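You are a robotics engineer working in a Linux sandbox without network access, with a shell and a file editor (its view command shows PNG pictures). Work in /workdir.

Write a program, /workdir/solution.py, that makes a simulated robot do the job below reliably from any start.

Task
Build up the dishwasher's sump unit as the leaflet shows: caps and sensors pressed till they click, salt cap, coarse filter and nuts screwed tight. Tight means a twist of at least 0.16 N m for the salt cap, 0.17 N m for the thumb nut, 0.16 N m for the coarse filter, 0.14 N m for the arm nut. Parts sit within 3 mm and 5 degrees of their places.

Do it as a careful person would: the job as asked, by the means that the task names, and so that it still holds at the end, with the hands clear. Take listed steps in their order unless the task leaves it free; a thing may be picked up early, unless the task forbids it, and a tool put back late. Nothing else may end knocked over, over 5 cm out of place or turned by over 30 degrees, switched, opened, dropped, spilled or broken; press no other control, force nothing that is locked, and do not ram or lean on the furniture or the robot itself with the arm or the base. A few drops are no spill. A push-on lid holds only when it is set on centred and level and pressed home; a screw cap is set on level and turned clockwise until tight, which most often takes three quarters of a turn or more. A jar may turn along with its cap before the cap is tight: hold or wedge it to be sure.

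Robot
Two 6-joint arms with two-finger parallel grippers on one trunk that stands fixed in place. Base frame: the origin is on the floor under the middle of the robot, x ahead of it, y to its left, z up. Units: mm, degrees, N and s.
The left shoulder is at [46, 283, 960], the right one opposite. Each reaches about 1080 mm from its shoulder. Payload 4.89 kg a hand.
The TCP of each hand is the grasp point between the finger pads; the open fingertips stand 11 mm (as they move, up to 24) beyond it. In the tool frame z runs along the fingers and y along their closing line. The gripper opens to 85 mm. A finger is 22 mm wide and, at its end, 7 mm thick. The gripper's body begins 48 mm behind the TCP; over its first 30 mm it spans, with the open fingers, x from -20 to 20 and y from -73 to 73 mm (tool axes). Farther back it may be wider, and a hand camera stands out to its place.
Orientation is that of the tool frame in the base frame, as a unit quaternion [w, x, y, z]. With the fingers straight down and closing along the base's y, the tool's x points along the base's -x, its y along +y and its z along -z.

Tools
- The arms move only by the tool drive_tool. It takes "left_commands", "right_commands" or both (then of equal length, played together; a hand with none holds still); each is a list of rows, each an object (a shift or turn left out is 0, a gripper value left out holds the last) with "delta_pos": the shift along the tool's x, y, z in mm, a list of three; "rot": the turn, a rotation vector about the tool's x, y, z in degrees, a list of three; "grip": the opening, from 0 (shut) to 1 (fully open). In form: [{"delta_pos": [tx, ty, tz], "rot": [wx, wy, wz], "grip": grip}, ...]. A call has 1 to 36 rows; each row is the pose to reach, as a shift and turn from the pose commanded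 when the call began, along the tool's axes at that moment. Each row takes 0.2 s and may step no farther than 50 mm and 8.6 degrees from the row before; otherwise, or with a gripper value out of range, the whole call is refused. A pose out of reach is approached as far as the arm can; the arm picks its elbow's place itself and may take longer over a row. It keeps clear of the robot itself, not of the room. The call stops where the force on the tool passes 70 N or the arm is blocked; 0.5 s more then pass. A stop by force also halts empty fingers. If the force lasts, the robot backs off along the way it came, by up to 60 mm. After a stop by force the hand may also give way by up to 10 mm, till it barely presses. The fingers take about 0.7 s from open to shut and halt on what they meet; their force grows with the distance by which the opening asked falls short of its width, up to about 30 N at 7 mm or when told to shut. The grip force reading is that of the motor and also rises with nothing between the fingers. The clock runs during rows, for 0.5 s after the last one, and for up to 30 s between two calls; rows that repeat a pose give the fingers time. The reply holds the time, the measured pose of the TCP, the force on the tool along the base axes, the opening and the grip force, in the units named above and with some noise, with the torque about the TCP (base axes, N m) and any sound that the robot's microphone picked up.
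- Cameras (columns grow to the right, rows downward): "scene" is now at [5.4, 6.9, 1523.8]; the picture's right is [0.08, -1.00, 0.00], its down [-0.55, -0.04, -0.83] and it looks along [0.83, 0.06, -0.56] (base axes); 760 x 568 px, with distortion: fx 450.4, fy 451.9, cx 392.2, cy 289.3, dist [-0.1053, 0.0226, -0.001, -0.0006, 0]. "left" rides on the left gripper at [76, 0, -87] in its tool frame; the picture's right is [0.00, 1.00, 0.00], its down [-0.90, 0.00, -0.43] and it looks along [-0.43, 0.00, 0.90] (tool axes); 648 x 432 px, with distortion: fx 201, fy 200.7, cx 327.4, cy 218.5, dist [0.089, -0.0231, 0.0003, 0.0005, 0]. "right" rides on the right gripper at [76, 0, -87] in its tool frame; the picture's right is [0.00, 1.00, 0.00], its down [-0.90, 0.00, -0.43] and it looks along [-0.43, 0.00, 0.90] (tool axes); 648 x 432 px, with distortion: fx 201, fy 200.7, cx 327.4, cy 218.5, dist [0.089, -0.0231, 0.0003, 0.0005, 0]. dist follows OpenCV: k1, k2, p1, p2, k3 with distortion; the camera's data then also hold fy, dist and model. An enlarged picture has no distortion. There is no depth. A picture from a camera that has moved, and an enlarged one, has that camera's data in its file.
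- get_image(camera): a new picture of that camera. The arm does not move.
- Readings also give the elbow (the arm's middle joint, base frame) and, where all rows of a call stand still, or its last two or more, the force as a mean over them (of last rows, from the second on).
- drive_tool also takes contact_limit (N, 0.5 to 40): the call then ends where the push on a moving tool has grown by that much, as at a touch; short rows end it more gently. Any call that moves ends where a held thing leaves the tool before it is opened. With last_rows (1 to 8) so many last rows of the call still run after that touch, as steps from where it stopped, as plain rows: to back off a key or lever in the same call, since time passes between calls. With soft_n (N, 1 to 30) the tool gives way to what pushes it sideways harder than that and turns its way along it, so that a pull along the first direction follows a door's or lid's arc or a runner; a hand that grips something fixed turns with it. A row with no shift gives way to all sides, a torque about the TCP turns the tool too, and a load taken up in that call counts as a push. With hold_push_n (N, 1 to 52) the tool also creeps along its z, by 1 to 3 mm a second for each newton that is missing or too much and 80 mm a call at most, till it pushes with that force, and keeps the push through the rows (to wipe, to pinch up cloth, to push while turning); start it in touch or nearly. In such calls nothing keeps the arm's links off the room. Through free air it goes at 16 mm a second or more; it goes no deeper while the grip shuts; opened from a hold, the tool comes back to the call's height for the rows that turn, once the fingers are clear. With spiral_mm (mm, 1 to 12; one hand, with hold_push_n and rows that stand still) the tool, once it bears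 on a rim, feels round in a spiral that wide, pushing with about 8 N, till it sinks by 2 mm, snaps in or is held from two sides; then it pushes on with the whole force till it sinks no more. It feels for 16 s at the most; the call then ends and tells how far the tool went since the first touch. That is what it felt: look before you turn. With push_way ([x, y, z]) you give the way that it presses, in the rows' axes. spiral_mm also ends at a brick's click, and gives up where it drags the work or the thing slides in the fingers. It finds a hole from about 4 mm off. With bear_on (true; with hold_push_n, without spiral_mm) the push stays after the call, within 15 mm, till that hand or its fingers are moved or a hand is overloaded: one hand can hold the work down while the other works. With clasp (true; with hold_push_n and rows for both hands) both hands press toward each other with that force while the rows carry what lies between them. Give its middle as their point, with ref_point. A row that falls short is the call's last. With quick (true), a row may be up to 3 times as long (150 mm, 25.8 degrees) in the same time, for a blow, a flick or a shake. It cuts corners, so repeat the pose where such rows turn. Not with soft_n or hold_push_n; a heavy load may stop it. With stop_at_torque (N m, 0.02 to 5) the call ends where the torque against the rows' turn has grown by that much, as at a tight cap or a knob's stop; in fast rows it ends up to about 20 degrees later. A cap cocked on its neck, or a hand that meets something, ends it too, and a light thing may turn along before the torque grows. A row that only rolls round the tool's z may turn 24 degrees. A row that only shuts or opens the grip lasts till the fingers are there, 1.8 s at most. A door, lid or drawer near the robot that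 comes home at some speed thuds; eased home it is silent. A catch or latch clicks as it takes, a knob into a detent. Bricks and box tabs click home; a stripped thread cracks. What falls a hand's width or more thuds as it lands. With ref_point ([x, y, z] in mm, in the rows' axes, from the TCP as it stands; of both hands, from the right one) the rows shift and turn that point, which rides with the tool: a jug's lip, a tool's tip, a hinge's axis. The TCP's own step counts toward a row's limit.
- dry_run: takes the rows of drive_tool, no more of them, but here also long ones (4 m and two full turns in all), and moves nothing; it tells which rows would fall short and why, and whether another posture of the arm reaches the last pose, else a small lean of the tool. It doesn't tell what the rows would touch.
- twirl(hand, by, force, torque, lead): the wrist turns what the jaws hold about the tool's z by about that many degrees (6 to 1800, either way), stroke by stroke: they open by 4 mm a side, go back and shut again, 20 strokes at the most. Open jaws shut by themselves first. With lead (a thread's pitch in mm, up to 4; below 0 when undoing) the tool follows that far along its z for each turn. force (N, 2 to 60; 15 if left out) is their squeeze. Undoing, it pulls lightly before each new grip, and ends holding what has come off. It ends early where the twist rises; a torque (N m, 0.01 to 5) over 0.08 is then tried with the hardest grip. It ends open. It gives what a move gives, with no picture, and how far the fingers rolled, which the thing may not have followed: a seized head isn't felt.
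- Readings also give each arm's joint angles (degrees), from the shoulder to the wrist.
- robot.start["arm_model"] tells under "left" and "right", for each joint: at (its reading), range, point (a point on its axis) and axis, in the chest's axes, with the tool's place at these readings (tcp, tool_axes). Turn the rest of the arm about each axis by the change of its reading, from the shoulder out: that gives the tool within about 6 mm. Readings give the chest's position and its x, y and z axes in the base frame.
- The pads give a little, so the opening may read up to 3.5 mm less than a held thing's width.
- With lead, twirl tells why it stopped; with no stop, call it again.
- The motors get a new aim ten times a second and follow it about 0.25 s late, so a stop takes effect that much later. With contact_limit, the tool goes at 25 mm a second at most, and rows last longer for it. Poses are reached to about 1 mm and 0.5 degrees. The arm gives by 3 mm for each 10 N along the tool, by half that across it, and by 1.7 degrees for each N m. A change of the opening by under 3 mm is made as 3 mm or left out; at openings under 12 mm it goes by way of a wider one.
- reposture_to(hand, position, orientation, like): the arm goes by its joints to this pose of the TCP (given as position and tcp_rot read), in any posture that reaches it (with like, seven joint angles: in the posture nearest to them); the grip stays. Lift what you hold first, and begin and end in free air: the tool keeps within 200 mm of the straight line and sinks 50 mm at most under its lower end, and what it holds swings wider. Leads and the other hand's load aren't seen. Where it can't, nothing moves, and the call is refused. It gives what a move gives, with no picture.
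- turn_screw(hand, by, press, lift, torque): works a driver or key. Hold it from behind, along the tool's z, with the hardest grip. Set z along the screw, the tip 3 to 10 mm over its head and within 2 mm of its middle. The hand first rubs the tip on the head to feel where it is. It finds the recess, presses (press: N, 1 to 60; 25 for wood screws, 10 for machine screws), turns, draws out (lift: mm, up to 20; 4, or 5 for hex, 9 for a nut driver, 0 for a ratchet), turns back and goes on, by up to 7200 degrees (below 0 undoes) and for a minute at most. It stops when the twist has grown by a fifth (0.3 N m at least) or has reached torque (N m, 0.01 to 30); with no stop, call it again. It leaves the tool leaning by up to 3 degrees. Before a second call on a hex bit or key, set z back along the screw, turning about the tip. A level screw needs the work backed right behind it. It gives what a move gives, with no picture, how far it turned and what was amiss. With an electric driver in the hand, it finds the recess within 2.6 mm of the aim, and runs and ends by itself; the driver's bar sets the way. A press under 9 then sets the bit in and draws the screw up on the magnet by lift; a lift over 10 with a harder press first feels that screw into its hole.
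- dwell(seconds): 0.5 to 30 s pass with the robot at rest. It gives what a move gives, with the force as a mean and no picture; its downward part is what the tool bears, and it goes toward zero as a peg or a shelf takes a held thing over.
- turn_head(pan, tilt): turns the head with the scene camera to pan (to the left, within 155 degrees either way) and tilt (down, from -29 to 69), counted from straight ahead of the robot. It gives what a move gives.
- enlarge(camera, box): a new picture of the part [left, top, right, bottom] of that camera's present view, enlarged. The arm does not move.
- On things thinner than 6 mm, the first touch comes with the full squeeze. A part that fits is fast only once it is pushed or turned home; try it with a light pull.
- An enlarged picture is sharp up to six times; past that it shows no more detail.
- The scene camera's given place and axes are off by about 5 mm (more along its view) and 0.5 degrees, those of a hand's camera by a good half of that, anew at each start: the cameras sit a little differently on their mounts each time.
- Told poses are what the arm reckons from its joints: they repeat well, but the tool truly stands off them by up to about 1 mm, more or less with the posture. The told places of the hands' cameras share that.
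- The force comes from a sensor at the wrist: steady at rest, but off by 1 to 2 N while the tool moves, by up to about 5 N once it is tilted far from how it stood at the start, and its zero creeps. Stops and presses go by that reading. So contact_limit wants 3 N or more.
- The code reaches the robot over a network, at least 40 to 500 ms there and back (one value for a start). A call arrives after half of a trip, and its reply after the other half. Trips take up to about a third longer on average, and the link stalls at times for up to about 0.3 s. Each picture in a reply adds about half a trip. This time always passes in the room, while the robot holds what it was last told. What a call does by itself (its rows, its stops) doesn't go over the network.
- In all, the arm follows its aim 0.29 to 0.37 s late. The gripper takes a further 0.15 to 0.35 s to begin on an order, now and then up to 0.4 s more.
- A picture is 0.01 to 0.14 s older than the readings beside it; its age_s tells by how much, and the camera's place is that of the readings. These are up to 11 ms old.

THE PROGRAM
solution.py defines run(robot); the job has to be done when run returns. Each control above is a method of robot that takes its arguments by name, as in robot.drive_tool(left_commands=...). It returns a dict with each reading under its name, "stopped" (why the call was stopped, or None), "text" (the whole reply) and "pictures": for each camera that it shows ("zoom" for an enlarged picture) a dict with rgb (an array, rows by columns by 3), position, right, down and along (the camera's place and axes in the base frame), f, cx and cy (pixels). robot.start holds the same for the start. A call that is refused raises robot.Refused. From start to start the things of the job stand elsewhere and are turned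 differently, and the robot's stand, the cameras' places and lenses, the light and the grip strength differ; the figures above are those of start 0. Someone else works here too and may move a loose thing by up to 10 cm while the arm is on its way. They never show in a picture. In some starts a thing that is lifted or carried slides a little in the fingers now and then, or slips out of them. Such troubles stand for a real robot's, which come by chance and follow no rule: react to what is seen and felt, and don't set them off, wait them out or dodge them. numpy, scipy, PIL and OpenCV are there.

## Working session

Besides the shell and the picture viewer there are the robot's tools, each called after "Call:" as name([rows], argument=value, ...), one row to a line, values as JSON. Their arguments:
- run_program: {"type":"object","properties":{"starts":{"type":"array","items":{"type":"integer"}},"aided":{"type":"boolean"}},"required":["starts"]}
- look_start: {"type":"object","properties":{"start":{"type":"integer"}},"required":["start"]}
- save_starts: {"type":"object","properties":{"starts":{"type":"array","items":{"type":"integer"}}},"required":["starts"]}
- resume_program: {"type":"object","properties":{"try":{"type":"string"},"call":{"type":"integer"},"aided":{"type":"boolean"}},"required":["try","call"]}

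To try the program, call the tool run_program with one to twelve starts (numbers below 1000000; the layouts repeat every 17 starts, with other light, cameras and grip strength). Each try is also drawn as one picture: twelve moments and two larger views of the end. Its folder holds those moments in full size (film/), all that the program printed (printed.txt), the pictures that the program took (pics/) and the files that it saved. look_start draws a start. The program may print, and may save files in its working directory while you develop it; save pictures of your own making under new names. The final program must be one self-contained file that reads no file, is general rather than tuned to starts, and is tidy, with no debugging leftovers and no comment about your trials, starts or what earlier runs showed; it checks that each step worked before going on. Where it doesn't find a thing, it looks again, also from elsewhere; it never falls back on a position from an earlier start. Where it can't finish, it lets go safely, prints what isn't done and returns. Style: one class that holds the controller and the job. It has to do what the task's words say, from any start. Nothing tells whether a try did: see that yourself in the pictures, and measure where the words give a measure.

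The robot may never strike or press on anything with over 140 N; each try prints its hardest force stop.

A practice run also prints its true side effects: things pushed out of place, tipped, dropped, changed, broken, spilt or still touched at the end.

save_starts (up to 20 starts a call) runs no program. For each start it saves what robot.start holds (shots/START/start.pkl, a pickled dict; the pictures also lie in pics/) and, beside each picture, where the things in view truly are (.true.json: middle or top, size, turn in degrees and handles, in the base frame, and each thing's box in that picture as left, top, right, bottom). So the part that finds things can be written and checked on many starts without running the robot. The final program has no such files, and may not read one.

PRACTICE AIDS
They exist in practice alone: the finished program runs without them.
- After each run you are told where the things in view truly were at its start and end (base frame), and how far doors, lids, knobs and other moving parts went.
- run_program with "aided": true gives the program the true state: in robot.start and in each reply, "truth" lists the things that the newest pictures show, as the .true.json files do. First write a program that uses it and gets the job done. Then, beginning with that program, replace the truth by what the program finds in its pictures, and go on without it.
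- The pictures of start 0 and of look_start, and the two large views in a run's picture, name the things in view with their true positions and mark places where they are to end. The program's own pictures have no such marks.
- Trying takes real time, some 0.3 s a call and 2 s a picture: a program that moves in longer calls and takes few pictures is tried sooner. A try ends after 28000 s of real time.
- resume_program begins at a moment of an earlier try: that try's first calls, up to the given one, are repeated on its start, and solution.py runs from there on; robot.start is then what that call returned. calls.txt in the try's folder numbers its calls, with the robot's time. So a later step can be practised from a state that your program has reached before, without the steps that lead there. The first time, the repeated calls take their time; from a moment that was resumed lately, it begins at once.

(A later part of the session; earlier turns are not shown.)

```bash
cd /workdir; cat src/30_see* src/33_base*
```

```text
    # ---- Pictures

    def picture(self, camera, box):
        picture = self.call('enlarge', camera=camera, box=list(map(float, box)))['pictures']['zoom']
        axes = Rotation.from_matrix(np.column_stack([picture['right'], picture['down'], picture['along']]))
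        return SimpleNamespace(image=cv2.GaussianBlur(picture['rgb'].astype(np.float32), (0, 0), 0.8), source=camera,
                               camera=frame(picture['position'], axes.as_rotvec(degrees=True)), f=picture['f'],
                               centre=np.array([picture['cx'], picture['cy']]), fingers=[], maps={})

    def look(self, hand, point, radius):
        """An enlarged picture of what lies within `radius` of a point."""
        lens = self.lens[hand]
        x, y, depth = placed(inv(self.tool(hand) @ self.mount[hand]), point)
        square = min((x * x + y * y) / depth ** 2, 3)
        scale = lens['f'] / max(depth, 20) * (1 + lens['dist'][0] * square + lens['dist'][1] * square ** 2)
        size = np.array(lens['rgb'].shape[1::-1], float)
        half = size * np.clip(radius * scale * np.sqrt(1 + square) / size[1], 1 / 12, 0.495)
        middle = np.clip((lens['cx'] + scale * x, lens['cy'] + scale * y), half + 0.1, size - half - 0.1)
        view = self.picture(hand, np.append(middle - half, middle + half))
        tool = view.camera @ inv(CAMERA)
        self.drift[hand] = tool[:3, 3] - self.told(hand)[:3, 3]
        view.tool = frame(self.bias[hand]) @ tool
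        view.camera, view.fingers = view.tool @ self.mount[hand], [(self.gripper(self.width(hand)), view.tool)]
        return view

    def gripper(self, width):
        """The shape of the fingers, as far as they get in the camera's way."""
        tip, half = self.fingertip(width), width / 2
        finger = ((12.5, half - 0.5, half + 9, tip - 38, tip + 1.5), (15, half + 6, half + 22, tip - 50, tip - 8),
                  (21, half - 2, 75, -80, tip - 36), (21, 0, 45, -80, -46))
        return solid(boxes=[(-x, x, *sorted((side * y0, side * y1)), z0, z1)
                            for x, y0, y1, z0, z1 in finger for side in (1, -1)])

    def face(self, hand, point, distance, aside, slant=0):
        """Brings the hand's camera to about `distance` from a point, moved `aside` by that share of the distance
        and leaning toward the robot by `slant` or as much more as the arm needs."""
        self.use(hand)
        poses = np.array([frame(point, (0, -lean, 0)) @ frame((76 - 0.15 * far, aside * distance, far - 87)) @ DOWN
                          for far in distance + np.arange(0, 200, 40) for lean in range(slant, 60, 10)])
        gaps = self.clearance(hand, poses, self.hand_balls(30, OPEN), self.obstacles(), 30)
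        usable = np.flatnonzero(self.reaches(hand, poses) & (gaps > 22))
        self.travel(hand, poses[usable[0]] if len(usable) else self.within_reach(hand, poses[-3]), OPEN)

    def look_at(self, hand, kind, pose, margin=12):
        points = placed(pose, self.hull(kind.shape))
        middle = (points.min(0) + points.max(0)) / 2
        return self.look(hand, middle, norm(points - middle, axis=1).max() + margin)

    def around(self, part, pose=None):
        """The shapes and poses of the other parts and the base, as far as they may hide a part at this pose."""
        others = [(other.kind.shape, other.pose) for other in self.parts if other is not part and other.pose is not None
                  and (pose is None or norm(other.pose[:3, 3] - pose[:3, 3]) < 100 + other.kind.length)]
        return others + [(BASE, self.base)]

    @staticmethod
    def project(view, points):
        local = (points - view.camera[:3, 3]) @ view.camera[:3, :3]
        depth = np.maximum(local[..., 2], 1)
        return local[..., :2] / depth[..., None] * view.f + view.centre, depth

    @staticmethod
    def hidden(shape, pose, points, eye, skin=0.12):
        """Which points the shape hides from the eye; a `skin` below zero swells the shape."""
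        points, eye = placed(inv(pose), points), placed(inv(pose), eye)
        rays = eye - points + 1e-9
        covered = np.zeros(len(points), bool)
        if len(shape.tubes):
            radius, foot, top, bore, x, y = shape.tubes.T
            px, py, pz, (dx, dy, dz) = points[:, :1] - x, points[:, 1:2] - y, points[:, 2:], rays.T[..., None]
            length = dx * dx + dy * dy + 1e-9
            nearest = -(px * dx + py * dy) / length
            miss = (px * px + py * py) / length - nearest ** 2
            outer = np.sqrt(np.maximum((radius - skin) ** 2 / length - miss, 0))
            inner = np.sqrt(np.maximum((bore + skin) ** 2 / length - miss, 0)) * (bore > 0)
            first, second = (foot + skin - pz) / dz, (top - skin - pz) / dz
            enter = np.maximum(np.maximum(np.minimum(first, second), nearest - outer), 0)
            leave = np.minimum(np.maximum(first, second), nearest + outer)
            covered |= ((top > foot) & (leave > enter) & ((enter < nearest - inner) | (leave > nearest + inner))).any(1)
        if len(shape.boxes):
            first = (shape.boxes[:, 0::2] + skin - points[:, None]) / rays[:, None]
            second = (shape.boxes[:, 1::2] - skin - points[:, None]) / rays[:, None]
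            enter, leave = np.minimum(first, second).max(2), np.maximum(first, second).min(2)
            covered |= (np.minimum(leave, 1) > np.maximum(enter, 0)).any(1)
        return covered

    def in_view(self, view, points, others=()):
        """Which points lie in the picture, hidden neither by the fingers nor by other things."""
        pixels, depth = self.project(view, points)
        seen = (depth > 10) & (pixels > 4).all(1) & (pixels < np.array(view.image.shape[1::-1]) - 5).all(1)
        for things, skin in ((view.fingers, 0), (others, -1)):
            for shape, pose in things:
                seen[seen] = ~self.hidden(shape, pose, points[seen], view.camera[:3, 3], skin)
        return seen

    def edges(self, view, shape, pose, others=(), gap=1.5, most=50):
        """Points and tangents along the edges of the shape that the picture shows."""
        eye = placed(inv(pose), view.camera[:3, 3])
        points, tangents, lines = [], [], list(shape.lines)
        for radius, foot, top, bore, x, y in shape.tubes:
            rims = [(radius, top)] + [(radius, foot)] * bool(top > foot)
            rims += [(bore, top + shape.bevel if eye[2] > foot else foot)] * bool(bore)
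            for size, z in rims:
                angles = np.linspace(0, 2 * np.pi, int(np.clip(2 * np.pi * size / gap, 8, 2 * most)), endpoint=False)
                cos, sin = np.cos(angles), np.sin(angles)
                facing = (eye[0] - x) * cos + (eye[1] - y) * sin - size
                inset = shape.bevel * (not points) * ((facing > 0) | (facing < z - eye[2]))
                points.append(np.column_stack([x + (size - inset) * cos, y + (size - inset) * sin, z + inset]))
                tangents.append(np.column_stack([-sin, cos, 0 * cos]))
            distance = np.hypot(eye[0] - x, eye[1] - y)
            if distance > radius:
                for angle in np.arctan2(eye[1] - y, eye[0] - x) + np.arccos(radius / distance) * np.array([1, -1]):
                    lines.append(np.array([(x + radius * np.cos(angle), y + radius * np.sin(angle), z) for z in (foot, top)]))
        for box in shape.boxes if not len(shape.lines) else ():
            corners = np.array([(x, y, z) for x in box[:2] for y in box[2:4] for z in box[4:]])
            lines += [corners[[i, i + bit]] for bit in (1, 2, 4) for i in range(8) if not i & bit]
        for start, end in lines:
            count = int(min(norm(end - start) / gap, most))
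            points.append(start + np.outer((np.arange(count) + 0.5) / max(count, 1), end - start))
            tangents.append(np.tile(unit(end - start), (count, 1)))
        points, tangents = placed(pose, np.vstack(points)), np.vstack(tangents) @ pose[:3, :3].T
        seen = ~self.hidden(shape, pose, points, view.camera[:3, 3])
        seen[seen] = self.in_view(view, points[seen], others)
        cells = self.project(view, points[seen])[0] * norm(eye) / view.f // (0.8 * gap)
        seen = np.flatnonzero(seen)[np.unique(cells @ (1, 4096), return_index=True)[1]]
        return points[seen], tangents[seen]

    def match(self, view, points, tangents, reach):
        """For each edge point: how far off the picture's edge lies, how clear it is, and the way in which that counts."""
        pixels, depth = self.project(view, points)
        along = unit(self.project(view, points + 0.01 * tangents)[0] - pixels)
        across, scale = along[:, ::-1] * (1, -1), view.f / depth
        step, ticks = np.maximum(reach * scale / 12, 0.4)[:, None], np.arange(-13, 14)
        apart, strips = np.maximum(step, 1.5), []
        for side in (-1, 0, 1):
            where = (pixels + side * along * apart)[:, None] + across[:, None] * (step * ticks)[..., None]
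            strips.append(cv2.remap(view.image, where.astype(np.float32), None, cv2.INTER_LINEAR, borderMode=cv2.BORDER_REPLICATE))
        profile = sum(strips) / 3
        slope = norm(profile[:, 2:] - profile[:, :-2], axis=2)
        askew = norm(strips[2] - strips[0], axis=2)[:, 1:-1] * step / apart / (slope + 1e-6)
        slope /= np.minimum(2 * step, 3) * (np.sqrt(profile.mean((1, 2)))[:, None] + 3)
        straight = 1 / (1 + (askew[:, 1:-1] / 0.4) ** 4)
        merit = (slope[:, 1:-1] >= slope[:, 2:]) & (slope[:, 1:-1] > slope[:, :-2])
        merit = merit * straight * np.sqrt(slope[:, 1:-1]) * np.exp(-0.5 * (ticks[2:-2] / 7.2) ** 2)
        index, best = np.arange(len(points)), merit.argmax(1)
        before, peak, after = (slope[index, best + k] for k in range(3))
        found = merit[index, best] > 0
        offsets = ticks[2:-2][best] + found * 0.5 * (before - after) / np.minimum(before - 2 * peak + after, -1e-6)
        ways = np.column_stack([across, -(across * (pixels - view.centre)).sum(1) / view.f]) @ view.camera[:3, :3].T
        return offsets * step[:, 0] / scale, found * straight[index, best] * peak ** 2 / (peak ** 2 + 0.04), ways

    def fit(self, views, shape, pose, slack, others=(), reaches=(3, 3, 2, 1.5, 1, 1), about=None):
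        """Lays the shape's edges on those in the pictures; gives its pose and the share of the edges that were found.

        `slack` tells how far the pose may be off, along and about the axes of the frame `about`.
        Of several pictures, each may lie a little off from the others."""
        about = frame(placed(pose, (0, 0, shape.tubes[:, 2].max() / 2))) if about is None else about
        slack = np.concatenate([slack[:3], np.radians(slack[3:]), np.full(3 * len(views), 0.3 * (len(views) > 1))])
        first, change, stiffness, score = pose, np.zeros(len(slack)), 1 / (slack + 1e-6) ** 2, 0.0
        for reach in reaches:
            normal, pull, hits = np.diag(stiffness), -stiffness * change, []
            for number, view in enumerate(views):
                own = slice(6 + 3 * number, 9 + 3 * number)
                points, tangents = self.edges(view, shape, frame(change[own]) @ pose, others)
                if len(points):
                    offsets, weights, ways = self.match(view, points, tangents, reach)
                    hits += list(weights * np.exp(-(offsets / 0.6) ** 2))
                    weights = weights / (1 + (4 * offsets / reach) ** 2) / (0.6 * reach) ** 2
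                    rows = np.zeros((len(points), len(slack)))
                    rows[:, :6] = np.hstack([ways @ about[:3, :3], np.cross(points - about[:3, 3], ways) @ about[:3, :3]])
                    rows[:, own] = ways
                    normal, pull = normal + rows.T @ (rows * weights[:, None]), pull + rows.T @ (offsets * weights)
            change += np.linalg.solve(normal, pull)
            pose = about @ frame(change[:3], np.degrees(change[3:6])) @ inv(about) @ first
            score = sum(hits) / (len(hits) + 5)
        return pose, score

    # ---- Finding the base

    def find_base(self):
        """Finds the base roughly with the head's camera, then exactly with the camera of each hand."""
        for hand in SIDES:
            self.park(hand)
        for pan in (0, 20, -20):
            self.call('turn_head', pan=pan, tilt=42)
            height, width = self.robot.start['pictures']['scene']['rgb'].shape[:2]
            view = self.picture('scene', np.array([width, height] * 2) * (1, 1, 5, 5) / 6)
            shifts, found = lattice(60, 60, 6), []
            for spot in np.vstack([lattice(240, 360, 120) + (880, 0, z) for z in (760, 810, 860)]):
                for pose in frame(spot, np.outer(np.arange(-18, 19, 6), UP)):
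                    scores = self.scan([view], BASE, pose, shifts, 4)
                    found.append((scores.max(), frame(shifts[scores.argmax()]) @ pose))
            found.sort(key=lambda entry: -entry[0])
            base, score = max((self.fit([view], BASE, pose, (30, 30, 30, 0, 0, 5), reaches=(12, 10, 8, 6, 4, 3, 3, 3))
                               for _, pose in found[:6]), key=lambda entry: entry[1])
            if score > 0.22:
                self.move_base(base)
                if all(self.calibrate(hand) for hand in SIDES):
                    return
        raise RuntimeError('the sump base was not found')

    def move_base(self, pose):
        """Notes a new pose of the base, which takes along the parts that are on their seats."""
        base = frame(pose[:3, 3], UP * yaw_of(pose))
        for part in self.parts:
            if part.on_seat:
                part.pose = base @ inv(self.base) @ part.pose
        self.base, self.bench = base, self.bench if self.grey else base

    def calibrate(self, hand):
        """Finds how the hand's camera sits on its mount and what colour the plate has in it; tells whether that worked."""
        self.use(hand)
        views = []
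        for lean, bearing, back, height in ((0, 0, 90, 170), (0, 65, 70, 120), (25, 0, 20, 120), (0, -65, 70, 120)):
            spot = self.base[:3, 3] + (-back, SIDES[hand] * 20, height)
            pose = frame(spot, (0, 0, bearing - SIDES[hand] * 15)) @ frame(turn=(0, -lean, 0)) @ DOWN
            self.travel(hand, self.within_reach(hand, pose), OPEN)
            views += [self.look(hand, placed(self.base, point), 75) for point in ((0, 75, 0), (10, -65, 0))]
        fitted = [(part.kind.shape, part.pose) for part in self.parts if part.on_seat]
        base, score = self.adjust(hand, views, self.base, fitted)
        if score < 0.7:
            base, score = self.adjust(hand, views, base, fitted)
        if score < 0.55:
            return False
        if hand == 'left':
            self.move_base(base)
        else:
            self.bias[hand] = self.bias[hand] + self.base[:3, 3] - base[:3, 3]
        plate = placed(base, lattice(90, 130, 10))
        colours = [self.sample(view.image[None], self.project(view, plate[self.in_view(view, plate, fitted)])[0], 1)
                   for view in views]
        self.grey[hand] = np.median(tint(np.vstack(colours)), 0)
        return True

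    def adjust(self, hand, views, first, others):
        """Fits the base and the camera's mount together; gives the base's pose and the share of its edges found."""
        base, change, self.mount[hand] = first, np.zeros(12), CAMERA
        stiffness = 1 / np.array([20, 20, 20, 0.003, 0.003, 0.05, 3, 3, 3, 0.007, 0.007, 0.007]) ** 2
        for reach in (30, 15, 8, 6, 5, 4, 3, 3, 2, 2, 1.5, 1.5, 1, 1, 1):
            normal, pull = np.diag(stiffness), -stiffness * change
            for view in views:
                view.camera = view.tool @ self.mount[hand]
                points, tangents = self.edges(view, BASE, base, others)
                if len(points):
                    offsets, weights, ways = self.match(view, points, tangents, reach)
                    if reach > 6:
                        shifts = lattice(reach, reach, reach / 15)
                        scores = self.scan([view], BASE, base, shifts, 0.5 + reach / 20)
                        offsets, weights = ways @ shifts[scores.argmax()], scores.max() ** 2
                    weights = weights / (1 + (4 * offsets / reach) ** 2) / (0.6 * min(reach, 6)) ** 2
                    axes = view.camera[:3, :3]
                    rows = np.hstack([ways, np.cross(points - base[:3, 3], ways),
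                                      -ways @ axes, -np.cross(points - view.camera[:3, 3], ways) @ axes])
                    normal, pull = normal + rows.T @ (rows * weights[:, None]), pull + rows.T @ (offsets * weights)
            change += np.linalg.solve(normal, pull)
            base = frame(first[:3, 3] + change[:3], np.degrees(change[3:6])) @ frame(turn=turn_of(first))
            self.mount[hand] = CAMERA @ frame(change[6:9], np.degrees(change[9:]))
        return base, self.fit(views, BASE, base, np.zeros(6), others, reaches=(1,))[1]

    def find_seat(self, view, part, pose):
        """The part's place as a picture shows it, while the part itself is at `pose`. Follows a base that has slid."""
        others = self.around(part)[:-1] + [(part.kind.shape, pose)]
        about = frame(placed(self.base, part.place[:3, 3] * (1, 1, 0)))
        base, score = self.fit([view], BASE, self.base, (3, 3, 0.5, 0.1, 0.1, 1), others, (8, 6, 4, 3, 2, 1.5, 1, 1), about)
        if score < 0.3:
            return None
        seat = frame(placed(base, part.place[:3, 3]), UP * yaw_of(base))
        self.move_base(frame(UP * (self.base[2, 3] - base[2, 3])) @ base)
        for carrier in self.parts:
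            if carrier.name == part.kind.carrier:
                others = self.around(carrier, carrier.pose)[:-1] + [(part.kind.shape, pose)]
                found, score = self.fit([view], carrier.kind.shape, base @ carrier.place, (0.7, 0.7, 0, 0, 0, 0), others, (2, 1.5, 1))
                if score > 0.3:
                    seat[:2, 3] = placed(found @ inv(carrier.place), part.place[:3, 3])[:2]
        return seat
```

```bash
cd /workdir; cat src/35_find* src/40_plan*
```

```text
    # ---- Finding the parts

    @staticmethod
    def maps(view, cell, point):
        """The picture at about `cell` mm a pixel near a point: its scale, its edges by direction, all edges, its colours."""
        factor = int(np.clip(round(cell * view.f / norm(point - view.camera[:3, 3])), 1, 8))
        if factor not in view.maps:
            image = cv2.resize(view.image, None, fx=1 / factor, fy=1 / factor, interpolation=cv2.INTER_AREA)
            dx, dy = (cv2.Sobel(image, cv2.CV_32F, k, 1 - k, scale=1 / 8) for k in (1, 0))
            energy = (dx * dx + dy * dy).sum(2) / (np.sqrt(image.mean(2)) + 3) ** 2
            strength = energy / (energy + 0.15) * (energy > 0.5 * cv2.dilate(energy, np.ones((3, 3))))
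            angle = np.arctan2(2 * (dx * dy).sum(2), (dx * dx - dy * dy).sum(2))
            layers = [cv2.dilate(strength * np.maximum(np.cos(angle - k * np.pi / 6), 0) ** 3, np.ones((3, 3))) for k in range(12)]
            layers = [cv2.GaussianBlur(layer, (0, 0), 0.7) - 0.5 * cv2.blur(layer, (21, 21)) for layer in layers]
            view.maps[factor] = factor, np.array(layers), strength, tint(image)
        return view.maps[factor]

    @staticmethod
    def sample(layers, pixels, factor, index=0):
        columns, rows = np.moveaxis(((pixels + 0.5) / factor).astype(int), -1, 0)
        return layers[index, np.clip(rows, 0, layers.shape[1] - 1), np.clip(columns, 0, layers.shape[2] - 1)]

    def directions(self, view, points, tangents):
        """The layers of a picture's maps in which edges with these tangents show."""
        along = self.project(view, points + 0.01 * tangents)[0] - self.project(view, points)[0]
        return np.round(np.arctan2(along[:, 0], -along[:, 1]) * 12 / np.pi).astype(int) % 12

    def likeness(self, view, kind, tints):
        """How well colours in a picture agree with that of a kind of part."""
        spread = 0.08 + 0.25 * norm(kind.colour[:2])
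        misfit = (((tints - self.grey[view.source] - kind.colour) / (spread, spread, 0.6)) ** 2).sum(-1)
        return np.maximum(np.exp(-misfit / 2), (tints[..., 2] > GLARE) & (kind.colour[2] > 0))

    def colour_share(self, views, kind, pose, shifts=np.zeros((1, 3)), others=()):
        """How much of the part's body has the part's colour in the pictures, for each shift of the pose."""
        points, found = placed(pose, kind.body), [np.zeros((2, len(shifts)))]
        for view in views:
            factor, _, _, tints = self.maps(view, 0.8, pose[:3, 3])
            pixels = self.project(view, points[self.in_view(view, points, others)][:, None] + shifts)[0]
            found.append(self.likeness(view, kind, self.sample(tints[None], pixels, factor)))
        return np.vstack(found).mean(0)

    def scan(self, views, shape, pose, shifts, cell=0.8):
        """How well the shape's edges meet those in the pictures, for each shift of the pose."""
        found = [np.zeros((8, len(shifts)))]
        for view in views:
            factor, layers, _, _ = self.maps(view, cell, pose[:3, 3])
            points, tangents = self.edges(view, shape, pose, gap=5 * cell)
            pixels, index = self.project(view, points)[0], self.directions(view, points, tangents)
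            moved = self.project(view, pose[:3, 3] + shifts)[0] - self.project(view, pose[:3, 3])[0]
            found.append(self.sample(layers, pixels[:, None] + moved, factor, index[:, None]))
        return np.vstack(found).mean(0)

    def on_mat(self, view, points):
        """Which points show the mat's colour."""
        tints = tint(self.sample(view.image[None], self.project(view, points)[0], 1))
        return norm((tints - self.grey[view.source])[:, :2] - MAT_COLOUR, axis=1) < 0.12

    def ground(self, points):
        """The height of the plate or else of the mat under the points."""
        local = placed(inv(self.base), points)
        return self.base[2, 3] + MAT * ((abs(local[..., 0]) > 98) | (abs(local[..., 1]) > 140))

    def seeds(self, views, part, spots, count, upright):
        """The spots at which the pictures best show the part's colour within its rim, or within any edges."""
        radius, foot, top = part.kind.shape.tubes[0, :3]
        heights = [top] if upright else [(foot + top) / 2, min(radius, 12)]
        points = np.vstack([np.column_stack([spots[:, :2], self.ground(spots) + height]) for height in heights])
        points = points[~self.taken(points, part)]
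        angles = np.radians(np.arange(0, 360, 18))
        rim = radius * np.column_stack([np.cos(angles), np.sin(angles), 0 * angles])
        total, times = np.zeros(len(points)), np.full(len(points), 0.5)
        for view in views:
            seen = np.flatnonzero(self.in_view(view, points, self.around(part)))
            if len(seen):
                middle = points[seen].mean(0)
                factor, layers, strength, tints = self.maps(view, 1.3, middle)
                size = radius * view.f / factor / norm(middle - view.camera[:3, 3])
                pixels = self.project(view, points[seen])[0]
                colour = cv2.GaussianBlur(self.likeness(view, part.kind, tints), (0, 0), 0.55 * size)
                colour = self.sample(colour[None], pixels, factor)
                times[seen] += 1
                seen, pixels, colour = seen[colour > 0.1], pixels[colour > 0.1], colour[colour > 0.1]
                if upright:
                    index = self.directions(view, middle + rim, np.cross(UP, rim))
                    edges = self.sample(layers, self.project(view, points[seen, None] + rim)[0], factor, index).mean(1)
                    total[seen] += edges * np.minimum(colour, 0.4)
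                else:
                    edges = cv2.GaussianBlur(self.unexplained(view, strength, factor, part), (0, 0), 0.8 * size)
                    total[seen] += colour * self.sample(edges[None], pixels, factor)
        signs = total / times
        seeds, least = [], 0.3 * signs.max(initial=0)
        while len(seeds) < count and signs.max(initial=0) > least:
            seeds.append(points[signs.argmax()])
            signs[norm(points[:, :2] - seeds[-1][:2], axis=1) < radius + 8] = 0
        return seeds

    def unexplained(self, view, strength, factor, part):
        """A picture's edges without those of the other parts, the base and the mat."""
        known = np.zeros(strength.shape, np.uint8)
        outlines = [(placed(self.base, self.hull(STAND)), 1), (placed(self.base, BASE.lines[:, 0]), 0)]
        for points, value in outlines + [(placed(pose, self.hull(shape)), 1) for shape, pose in self.around(part)[:-1]]:
            pixels, depth = self.project(view, points)
            if depth.min() > 10:
                cv2.fillConvexPoly(known, cv2.convexHull((pixels / factor).astype(np.int32)), value)
        for shape, pose in ((BASE, self.base), (BENCH, self.bench)):
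            for pixel in self.project(view, self.edges(view, shape, pose, gap=1, most=900)[0])[0] / factor:
                cv2.circle(known, pixel.astype(int).tolist(), 2, 1, -1)
        return strength * (1 - cv2.dilate(known, np.ones((5, 5))))

    def taken(self, points, part):
        """Which points lie within the outline of some other part, at about its height."""
        within = np.zeros(len(points), bool)
        for shape, pose in self.around(part)[:-1]:
            x, y, z = placed(inv(pose), points).T
            for radius, foot, top, _, cx, cy in shape.tubes:
                within |= (np.hypot(x - cx, y - cy) < radius + 3) & (z > foot - 12) & (z < top + 12)
            for x0, x1, y0, y1, z0, z1 in shape.boxes:
                within |= (x > x0 - 6) & (x < x1 + 6) & (y > y0 - 6) & (y < y1 + 6) & (z > z0 - 12) & (z < z1 + 25)
        return within

    def settle(self, views, part, pose, upright, spin=True):
        """Fits a part from a rough pose, upright on the ground or lying freely, and judges the result."""
        kind, others = part.kind, self.around(part, pose)
        if spin and not kind.round:
            spins = pose @ frame(turn=np.outer(np.arange(0, 180, min(10, 250 / kind.length)), UP))
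            pose = max(spins, key=lambda spun: self.scan(views, kind.shape, spun, lattice(1.5, 1.5, 1.5)).max())
        slack = (4, 4, 0, 0, 0) if upright else (4, 4, 4, 12, 12)
        about = frame(placed(pose, kind.middle), turn_of(pose))
        pose, share = self.fit(views, kind.shape, pose, slack + (0 if kind.round else 10,), others, about=about)
        trust = min(1, self.colour_share(views, kind, pose, others=others)[0] / 0.4)
        trust *= min(1, sum(self.in_view(view, placed(pose, kind.body), others).mean() for view in views) / 1.8) ** 0.5
        bare = []
        for view in views:
            limbs = placed(pose, kind.limbs)
            bare += list(self.on_mat(view, limbs[self.in_view(view, limbs, others)]))
        if bare and norm(kind.colour[:2] - MAT_COLOUR) > 0.2:
            trust *= 1 - 0.4 * np.mean(bare)
        middle, tilt = placed(pose, kind.middle), tilt_of(pose)
        border = min(abs(BENCH.boxes[0, :4] - placed(inv(self.bench), middle)[[0, 0, 1, 1]]))
        gap = placed(pose, self.hull(kind.shape))[:, 2].min() - self.ground(middle)
        if (border > kind.radius + 8 and (6 < tilt < 68 or 108 < tilt < 172)) or not -12 < gap < 4:
            trust *= 0.75
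        trust *= (0.85 if tilt > 135 else 1) * (0.5 if gap < -20 else 1)
        count = sum(len(self.edges(view, kind.shape, pose, others)[0]) for view in views)
        return SimpleNamespace(name=part.name, pose=pose, score=share * trust, weight=(share * trust - 0.25) * count ** 0.5)

    def guess(self, views, part, seed, upright):
        """The likeliest ways in which the part rests at a seed, the best first."""
        kind, middle, hull, found = part.kind, part.kind.middle, self.hull(part.kind.core), []
        shifts = lattice(4, 4, 2) if upright else np.vstack([lattice(12, 12, 2) - UP * drop for drop in (0, 4, 8)])
        views = [view for view in views if self.in_view(view, seed[None])[0]]
        for tilt in TILTS[:1] if upright else TILTS:
            for heading in np.linspace(0, 2 * np.pi, max(1, round(24 * np.sin(np.radians(tilt)))), endpoint=False):
                pose = frame(turn=(tilt * np.cos(heading), tilt * np.sin(heading), 0))
                pose[:2, 3] = (seed - placed(pose, middle))[:2]
                pose[2, 3] = self.ground(seed) - (placed(pose, hull)[:, 2].min() if tilt else 0)
                scores = self.scan(views, kind.core, pose, shifts) * np.sqrt(self.colour_share(views, kind, pose, shifts))
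                found.append((scores.max(), frame(shifts[scores.argmax()]) @ pose))
        found.sort(key=lambda entry: -entry[0])
        return sorted((self.settle(views, part, pose, upright) for _, pose in found[:8]), key=lambda match: -match.weight)

    def polish(self, views, part, match):
        """Tips a fitted pose a little to each side and fits again, for as long as that gets better."""
        for _ in range(3):
            about, before = match.pose @ frame(part.kind.middle), match.score
            tries = [self.settle(views, part, about @ frame(turn=turn) @ inv(about) @ match.pose, False, not any(turn))
                     for turn in ((0, 0, 0), (6, 0, 0), (-6, 0, 0), (0, 6, 0), (0, -6, 0))]
            match = max(tries + [match], key=lambda match: match.weight)
            if match.score < before + 0.02:
                break
        return match

    def inspect(self, part):
        """Looks at a part from close by and from several sides, and notes its pose, or None if it isn't there."""
        kind, middle, views = part.kind, placed(part.pose, part.kind.middle), []
        hand, outward = 'left' if middle[1] > 0 else 'right', np.sign(middle[1] - self.base[1, 3])
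        for aside, slant in ((0.45, 0), (-0.2, 25), (-0.45, 0)):
            self.face(hand, middle, 220, outward * aside, slant)
            if not views:
                self.review([self.look(hand, middle, 140)], part)
            views.append(self.look_at(hand, kind, part.pose, 22))
            match = self.settle(views, part, part.pose, False, False)
            if len(views) == 2 and match.score > 0.5 and tilt_of(match.pose) < 4:
                break
        else:
            found = [match] + self.guess(views, part, placed(match.pose, kind.middle) if match.score > 0.3 else middle, False)[:3]
            match = max((self.polish(views, part, match) if match.score > 0.15 else match for match in found),
                        key=lambda match: match.weight)
        part.pose = match.pose if match.score > 0.45 else None
        level = min(self.base[2, 3] + np.array([0, MAT, TABLE]), key=lambda level: abs(level - match.pose[2, 3]))
        if part.pose is not None and tilt_of(match.pose) < 5 and abs(level - match.pose[2, 3]) < 3:
            upright = frame((*placed(match.pose, kind.middle)[:2], level), UP * yaw_of(match.pose))
            part.pose = self.settle(views, part, upright, True, False).pose

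    def review(self, views, but=None):
        """Forgets the loose parts that the pictures should show but don't."""
        for part in self.parts:
            if part is not but and part.pose is not None and not part.on_seat:
                body, others = placed(part.pose, part.kind.body), self.around(part, part.pose)
                clear = [view for view in views if self.in_view(view, body, others).all()]
                if clear and self.fit(clear, part.kind.shape, part.pose, (2, 2, 0.5, 0, 0, 0), others)[1] < 0.2:
                    part.pose = None

    def survey(self, turn):
        """Pictures of the whole mat, from other places at each turn."""
        views = []
        for hand, side in SIDES.items():
            for aside in (-0.4, 0.4):
                self.face(hand, placed(self.bench, (-50, side * 315, MAT)), 380 - 25 * turn, side * aside, 12 * turn)
                views += [self.look(hand, placed(self.bench, (x, side * y, MAT + 10)), 120)
                          for y in (315 + 40 * turn, 0)[:1 + (aside < 0)] for x in (-135, 35)]
        return views

    def candidates(self, views, spots, upright):
        """What the pictures show of the missing parts at these spots, the most convincing first."""
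        found, missing = [], {part.name: part for part in self.parts if part.pose is None}
        for part in missing.values():
            seeds = self.seeds(views, part, spots, 3, True)
            if not upright:
                seeds += [seed for seed in self.seeds(views, part, spots, max(4, 12 // len(missing)), False)
                          if not any(norm(seed[:2] - first[:2]) < 8 for first in seeds)]
            found += [self.guess(views, part, seed, upright)[0] for seed in seeds]
        return sorted((match for match in found if match.score > (0.4 if upright else 0.2)), key=lambda match: -match.score)

    def find_parts(self):
        """Searches for the parts whose places aren't known; doubtful finds are looked at from close by."""
        for turn in range(3):
            if any(part.pose is None for part in self.parts):
                views = self.survey(turn)
                self.review(views)
                self.bench = self.fit(views, BENCH, self.bench, (3, 3, 0, 0, 0, 0.5), self.around(None), (8, 6, 4, 3, 2))[0]
                spots = placed(self.bench, lattice(190 + 30 * turn, 520, 3) + (-50, 0, 0))
                if not turn and not any(part.plan for part in self.parts if part.pose is None):
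                    spots = spots[self.ground(spots) < self.base[2, 3]]
                for upright in (True, False):
                    for match in self.candidates(views, spots, upright):
                        part = next((part for part in self.parts if part.name == match.name and part.pose is None), None)
                        if part and not self.taken(placed(match.pose, part.kind.middle[None]), part)[0]:
                            part.pose = match.pose
                            if not upright or match.score < 0.5:
                                self.inspect(part)

    def locate(self, part):
        """Makes sure where a loose part and its neighbours lie, searching anew for any that have gone."""
        for _ in range(3):
            known = [other for other in self.parts if other.pose is not None]
            if part.pose is not None:
                self.inspect(part)
                if all(other.pose is not None for other in known):
                    return
            self.find_parts()
        if part.pose is None:
            raise RuntimeError('the %s was not found' % part.name)

    # ---- Grasps

    def grasps(self, grip, leans):
        """All ways to take a grip, as tool poses in the part's frame, indexed by lean, depth and bearing."""
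        depths = grip.depth * np.array([1, 0.65, 0.3, 0])
        return (frame(grip.point, np.outer(BEARINGS, UP)) @ frame(turn=np.outer(leans, (0, -1, 0)))[:, None, None]
                @ DOWN @ frame(np.outer(depths - self.fingertip(grip.width), UP))[:, None])

    def room(self, hand, poses, balls, part, shape, pose, rise):
        """The gap around the open hand at each of the poses, with the part as this shape at that pose;
        far below zero where the hand can't come down from `rise` above."""
        own = np.array(self.columns(shape, pose))
        own[:, 4] = np.maximum(own[:, 4] - 3, 0)
        flat = poses.reshape(-1, 4, 4)
        usable = self.reaches(hand, flat) & self.reaches(hand, frame(UP * rise) @ flat) & (flat[:, 2, 2] < -0.3)
        gaps = np.full(len(flat), -99.0)
        if usable.any():
            gaps[usable] = self.clearance(hand, flat[usable], balls, np.vstack([self.obstacles(part), own]))
        return gaps.reshape(poses.shape[:-2])

    def merits(self, hand, poses, gaps):
        """How good poses are for their room, for the arm and for keeping the hand upright."""
        stretch, roll = self.posture(hand, poses)
        return (np.where(gaps > 2.5, np.minimum(gaps, 6), -99) - abs(roll) / 400 - np.maximum(stretch - 770, 0) / 50
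                - (180 - tilt_of(poses)) / 40)

    def plan(self, part, goals, keyed, rise):
        """The best hand, grasp and goal for moving a part; the goals may be turned about their axes unless `keyed`."""
        kind, best, count, leans = part.kind, None, len(BEARINGS), np.arange(-140, 141, 10)
        costs = (np.where(leans > 0, leans / 25, -leans / 100)[:, None] + np.array([0, 1, 2.5, 4]))[..., None, None]
        for (rank, grip), hand, play in product(enumerate(kind.grips), SIDES, (10, 6)):
            grasps, balls = self.grasps(grip, leans), self.hand_balls(grip.width, grip.width + play)
            takes = part.pose @ grasps
            taking = self.merits(hand, takes, self.room(hand, takes, balls, part, kind.shape, part.pose, 50))
            if grip.key is not None:
                taking[..., BEARINGS % 180 != grip.key] = -99
            for goal in goals if taking.max() > -50 else ():
                puts = goal @ grasps
                putting = self.merits(hand, puts, self.room(hand, puts, balls, part, kind.shape if keyed else kind.core, goal, rise))
                total = np.stack([taking + np.roll(putting, -turn, 2) for turn in range(1 if keyed else count)], -1)
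                total -= costs + 1.2 * (10 - play) + 3 * rank
                lean, depth, bearing, turn = np.unravel_index(total.argmax(), total.shape)
                if total.max() > (best.merit if best else -50):
                    grasp = grasps[lean, depth, bearing]
                    best = SimpleNamespace(hand=hand, part=part, grip=grip, grasp=grasp, merit=total.max(), start=part.pose,
                                           opening=grip.width + play,
                                           goal=puts[lean, depth, (bearing + turn) % count] @ inv(grasp))
        return best

    def elbow_room(self, part, points, spread=0.0):
        """How far points on the mat lie from all that stands there but the part, less `spread` times its height."""
        obstacles, local = self.obstacles(part), placed(inv(self.base), points)
        obstacles = obstacles[obstacles[:, 5] > MAT]
        apart = norm(np.maximum(abs(local[..., None, :2] - obstacles[:, :2]) - obstacles[:, 2:4], 0), axis=-1)
        return (apart - obstacles[:, 4] - spread * np.minimum(obstacles[:, 5] - MAT, 60)).min(-1)

    def plan_rest(self, part):
        """A plan for setting an awkwardly lying part on a free spot of the mat: upright, or else with its top to the robot."""
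        kind, chosen = part.kind, []
        x0, x1, y0, y1 = BENCH.boxes[0, :4] + (kind.radius + 12) * np.array([1, -1, 1, -1])
        spots = placed(self.bench, [(x, y, MAT + 2) for x in np.arange(x0, x1, 10) for y in np.arange(y0, y1, 10)])
        gaps = self.elbow_room(part, spots, 0.5) - max(kind.radius, kind.length + 9)
        merits = np.minimum(gaps, 35) - norm(spots - part.pose[:3, 3], axis=1) / 20
        for _ in range(3):
            chosen.append(spots[merits.argmax()])
            merits[norm(spots - chosen[-1], axis=1) < 50] = -999
        lying = frame(UP * kind.shape.tubes[:, 0].max(), (0, -90, 0)) @ frame(-UP * kind.height / 2)
        return ((kind.stands and self.plan(part, frame(chosen), False, 25))
                or self.plan(part, frame(chosen) @ lying, False, 25))

    def plan_push(self, part):
        """A plan for dragging a wedged part toward free space with one finger; the other keeps it from rolling away."""
        kind, best, leans, opening = part.kind, None, np.arange(-30, 31, 5), min(part.kind.height + 20, OPEN)
        hull, middle = placed(part.pose, self.hull(kind.shape, 4)), placed(part.pose, kind.middle)
        hand, balls = 'left' if middle[1] > 0 else 'right', self.hand_balls(opening, opening)
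        grasps = frame((*middle[:2], self.ground(middle))) @ self.grasps(grip(opening, 0, 0), leans)[:, 0]
        grasps = np.vstack([frame(UP * height) @ grasps for height in (5, 8.5)])
        for bearing, aside, way in product(range(len(BEARINGS)), (0, -3, 3, -8, 8), (1, -1)):
            poses, ahead = grasps[:, bearing], way * grasps[0, bearing, :3, 1]
            across = np.cross(UP, ahead)
            rear = ((hull - middle) @ ahead)[abs((hull - middle) @ across - aside) < 14].min()
            line = frame(aside * across + np.outer(rear + opening / 2 + np.arange(-4, 45, 12), ahead))
            rooms = self.elbow_room(part, hull + np.outer((12, 24, 44), ahead)[:, None]).min(1)
            if rooms[0] > -4:
                gaps = self.clearance(hand, (line @ poses[:, None]).reshape(-1, 4, 4), balls, self.obstacles(part))
                gaps = gaps.reshape(len(poses), -1).min(1) * self.reaches(hand, poses)
                merits = np.where(gaps > 1.5, np.minimum(gaps, 5), -99) + min(rooms[0], 0) + min(rooms[-1], 25) / 3
                merits -= abs(aside) / 4 + abs(self.posture(hand, poses)[1]) / 200 + (180 - tilt_of(poses)) / 20
                merits[len(leans):] -= 1
                if merits.max() > (best.merit if best else -10):
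                    best = SimpleNamespace(hand=hand, opening=opening, merit=merits.max(), poses=line[[0, -1]] @ poses[merits.argmax()])
        if not best:
            raise RuntimeError('there is no room to take the %s' % part.name)
        return best

    def plan_strokes(self, part):
        """The hand, grasp and angle that give the longest strokes for screwing a part down."""
        grip, best, count, leans = part.kind.grips[0], None, len(BEARINGS), np.arange(-40, 41, 5)
        grasps, balls = self.grasps(grip, leans)[:, :3], self.hand_balls(grip.width, grip.width + 8)
        seat = frame((*part.pose[:2, 3], (self.base @ part.place)[2, 3]), UP * yaw_of(part.pose))
        for hand in SIDES:
            gaps = self.room(hand, seat @ grasps, balls, part, part.kind.core, seat, 30)
            rolls = self.posture(hand, seat @ grasps)[1]
            for lean, depth, start in zip(*np.nonzero((gaps > 2.5) & (grip.key is None or BEARINGS % 180 == grip.key))):
                steps = (start - np.arange(17)) % count
                going = (gaps[lean, depth, steps[1:]] > 2.5) & (abs(np.diff(rolls[lean, depth, steps])) < 90)
                length = np.argmin(np.append(going, False))
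                merit = (10 * length + 8 * min(gaps[lean, depth, steps[:length + 1]].min(), 6) - 2 * abs(leans[lean])
                         - 25 * depth - abs(rolls[lean, depth, start] + 5 * length) / 20)
                if length >= 4 and merit > (best.merit if best else -999):
                    best = SimpleNamespace(hand=hand, part=part, grip=grip, grasp=grasps[lean, depth, start], merit=merit,
                                           opening=grip.width + 8, stroke=10 * length, lean=abs(leans[lean]))
        if not best:
            raise RuntimeError('there is no room to turn the %s' % part.name)
        return best
```

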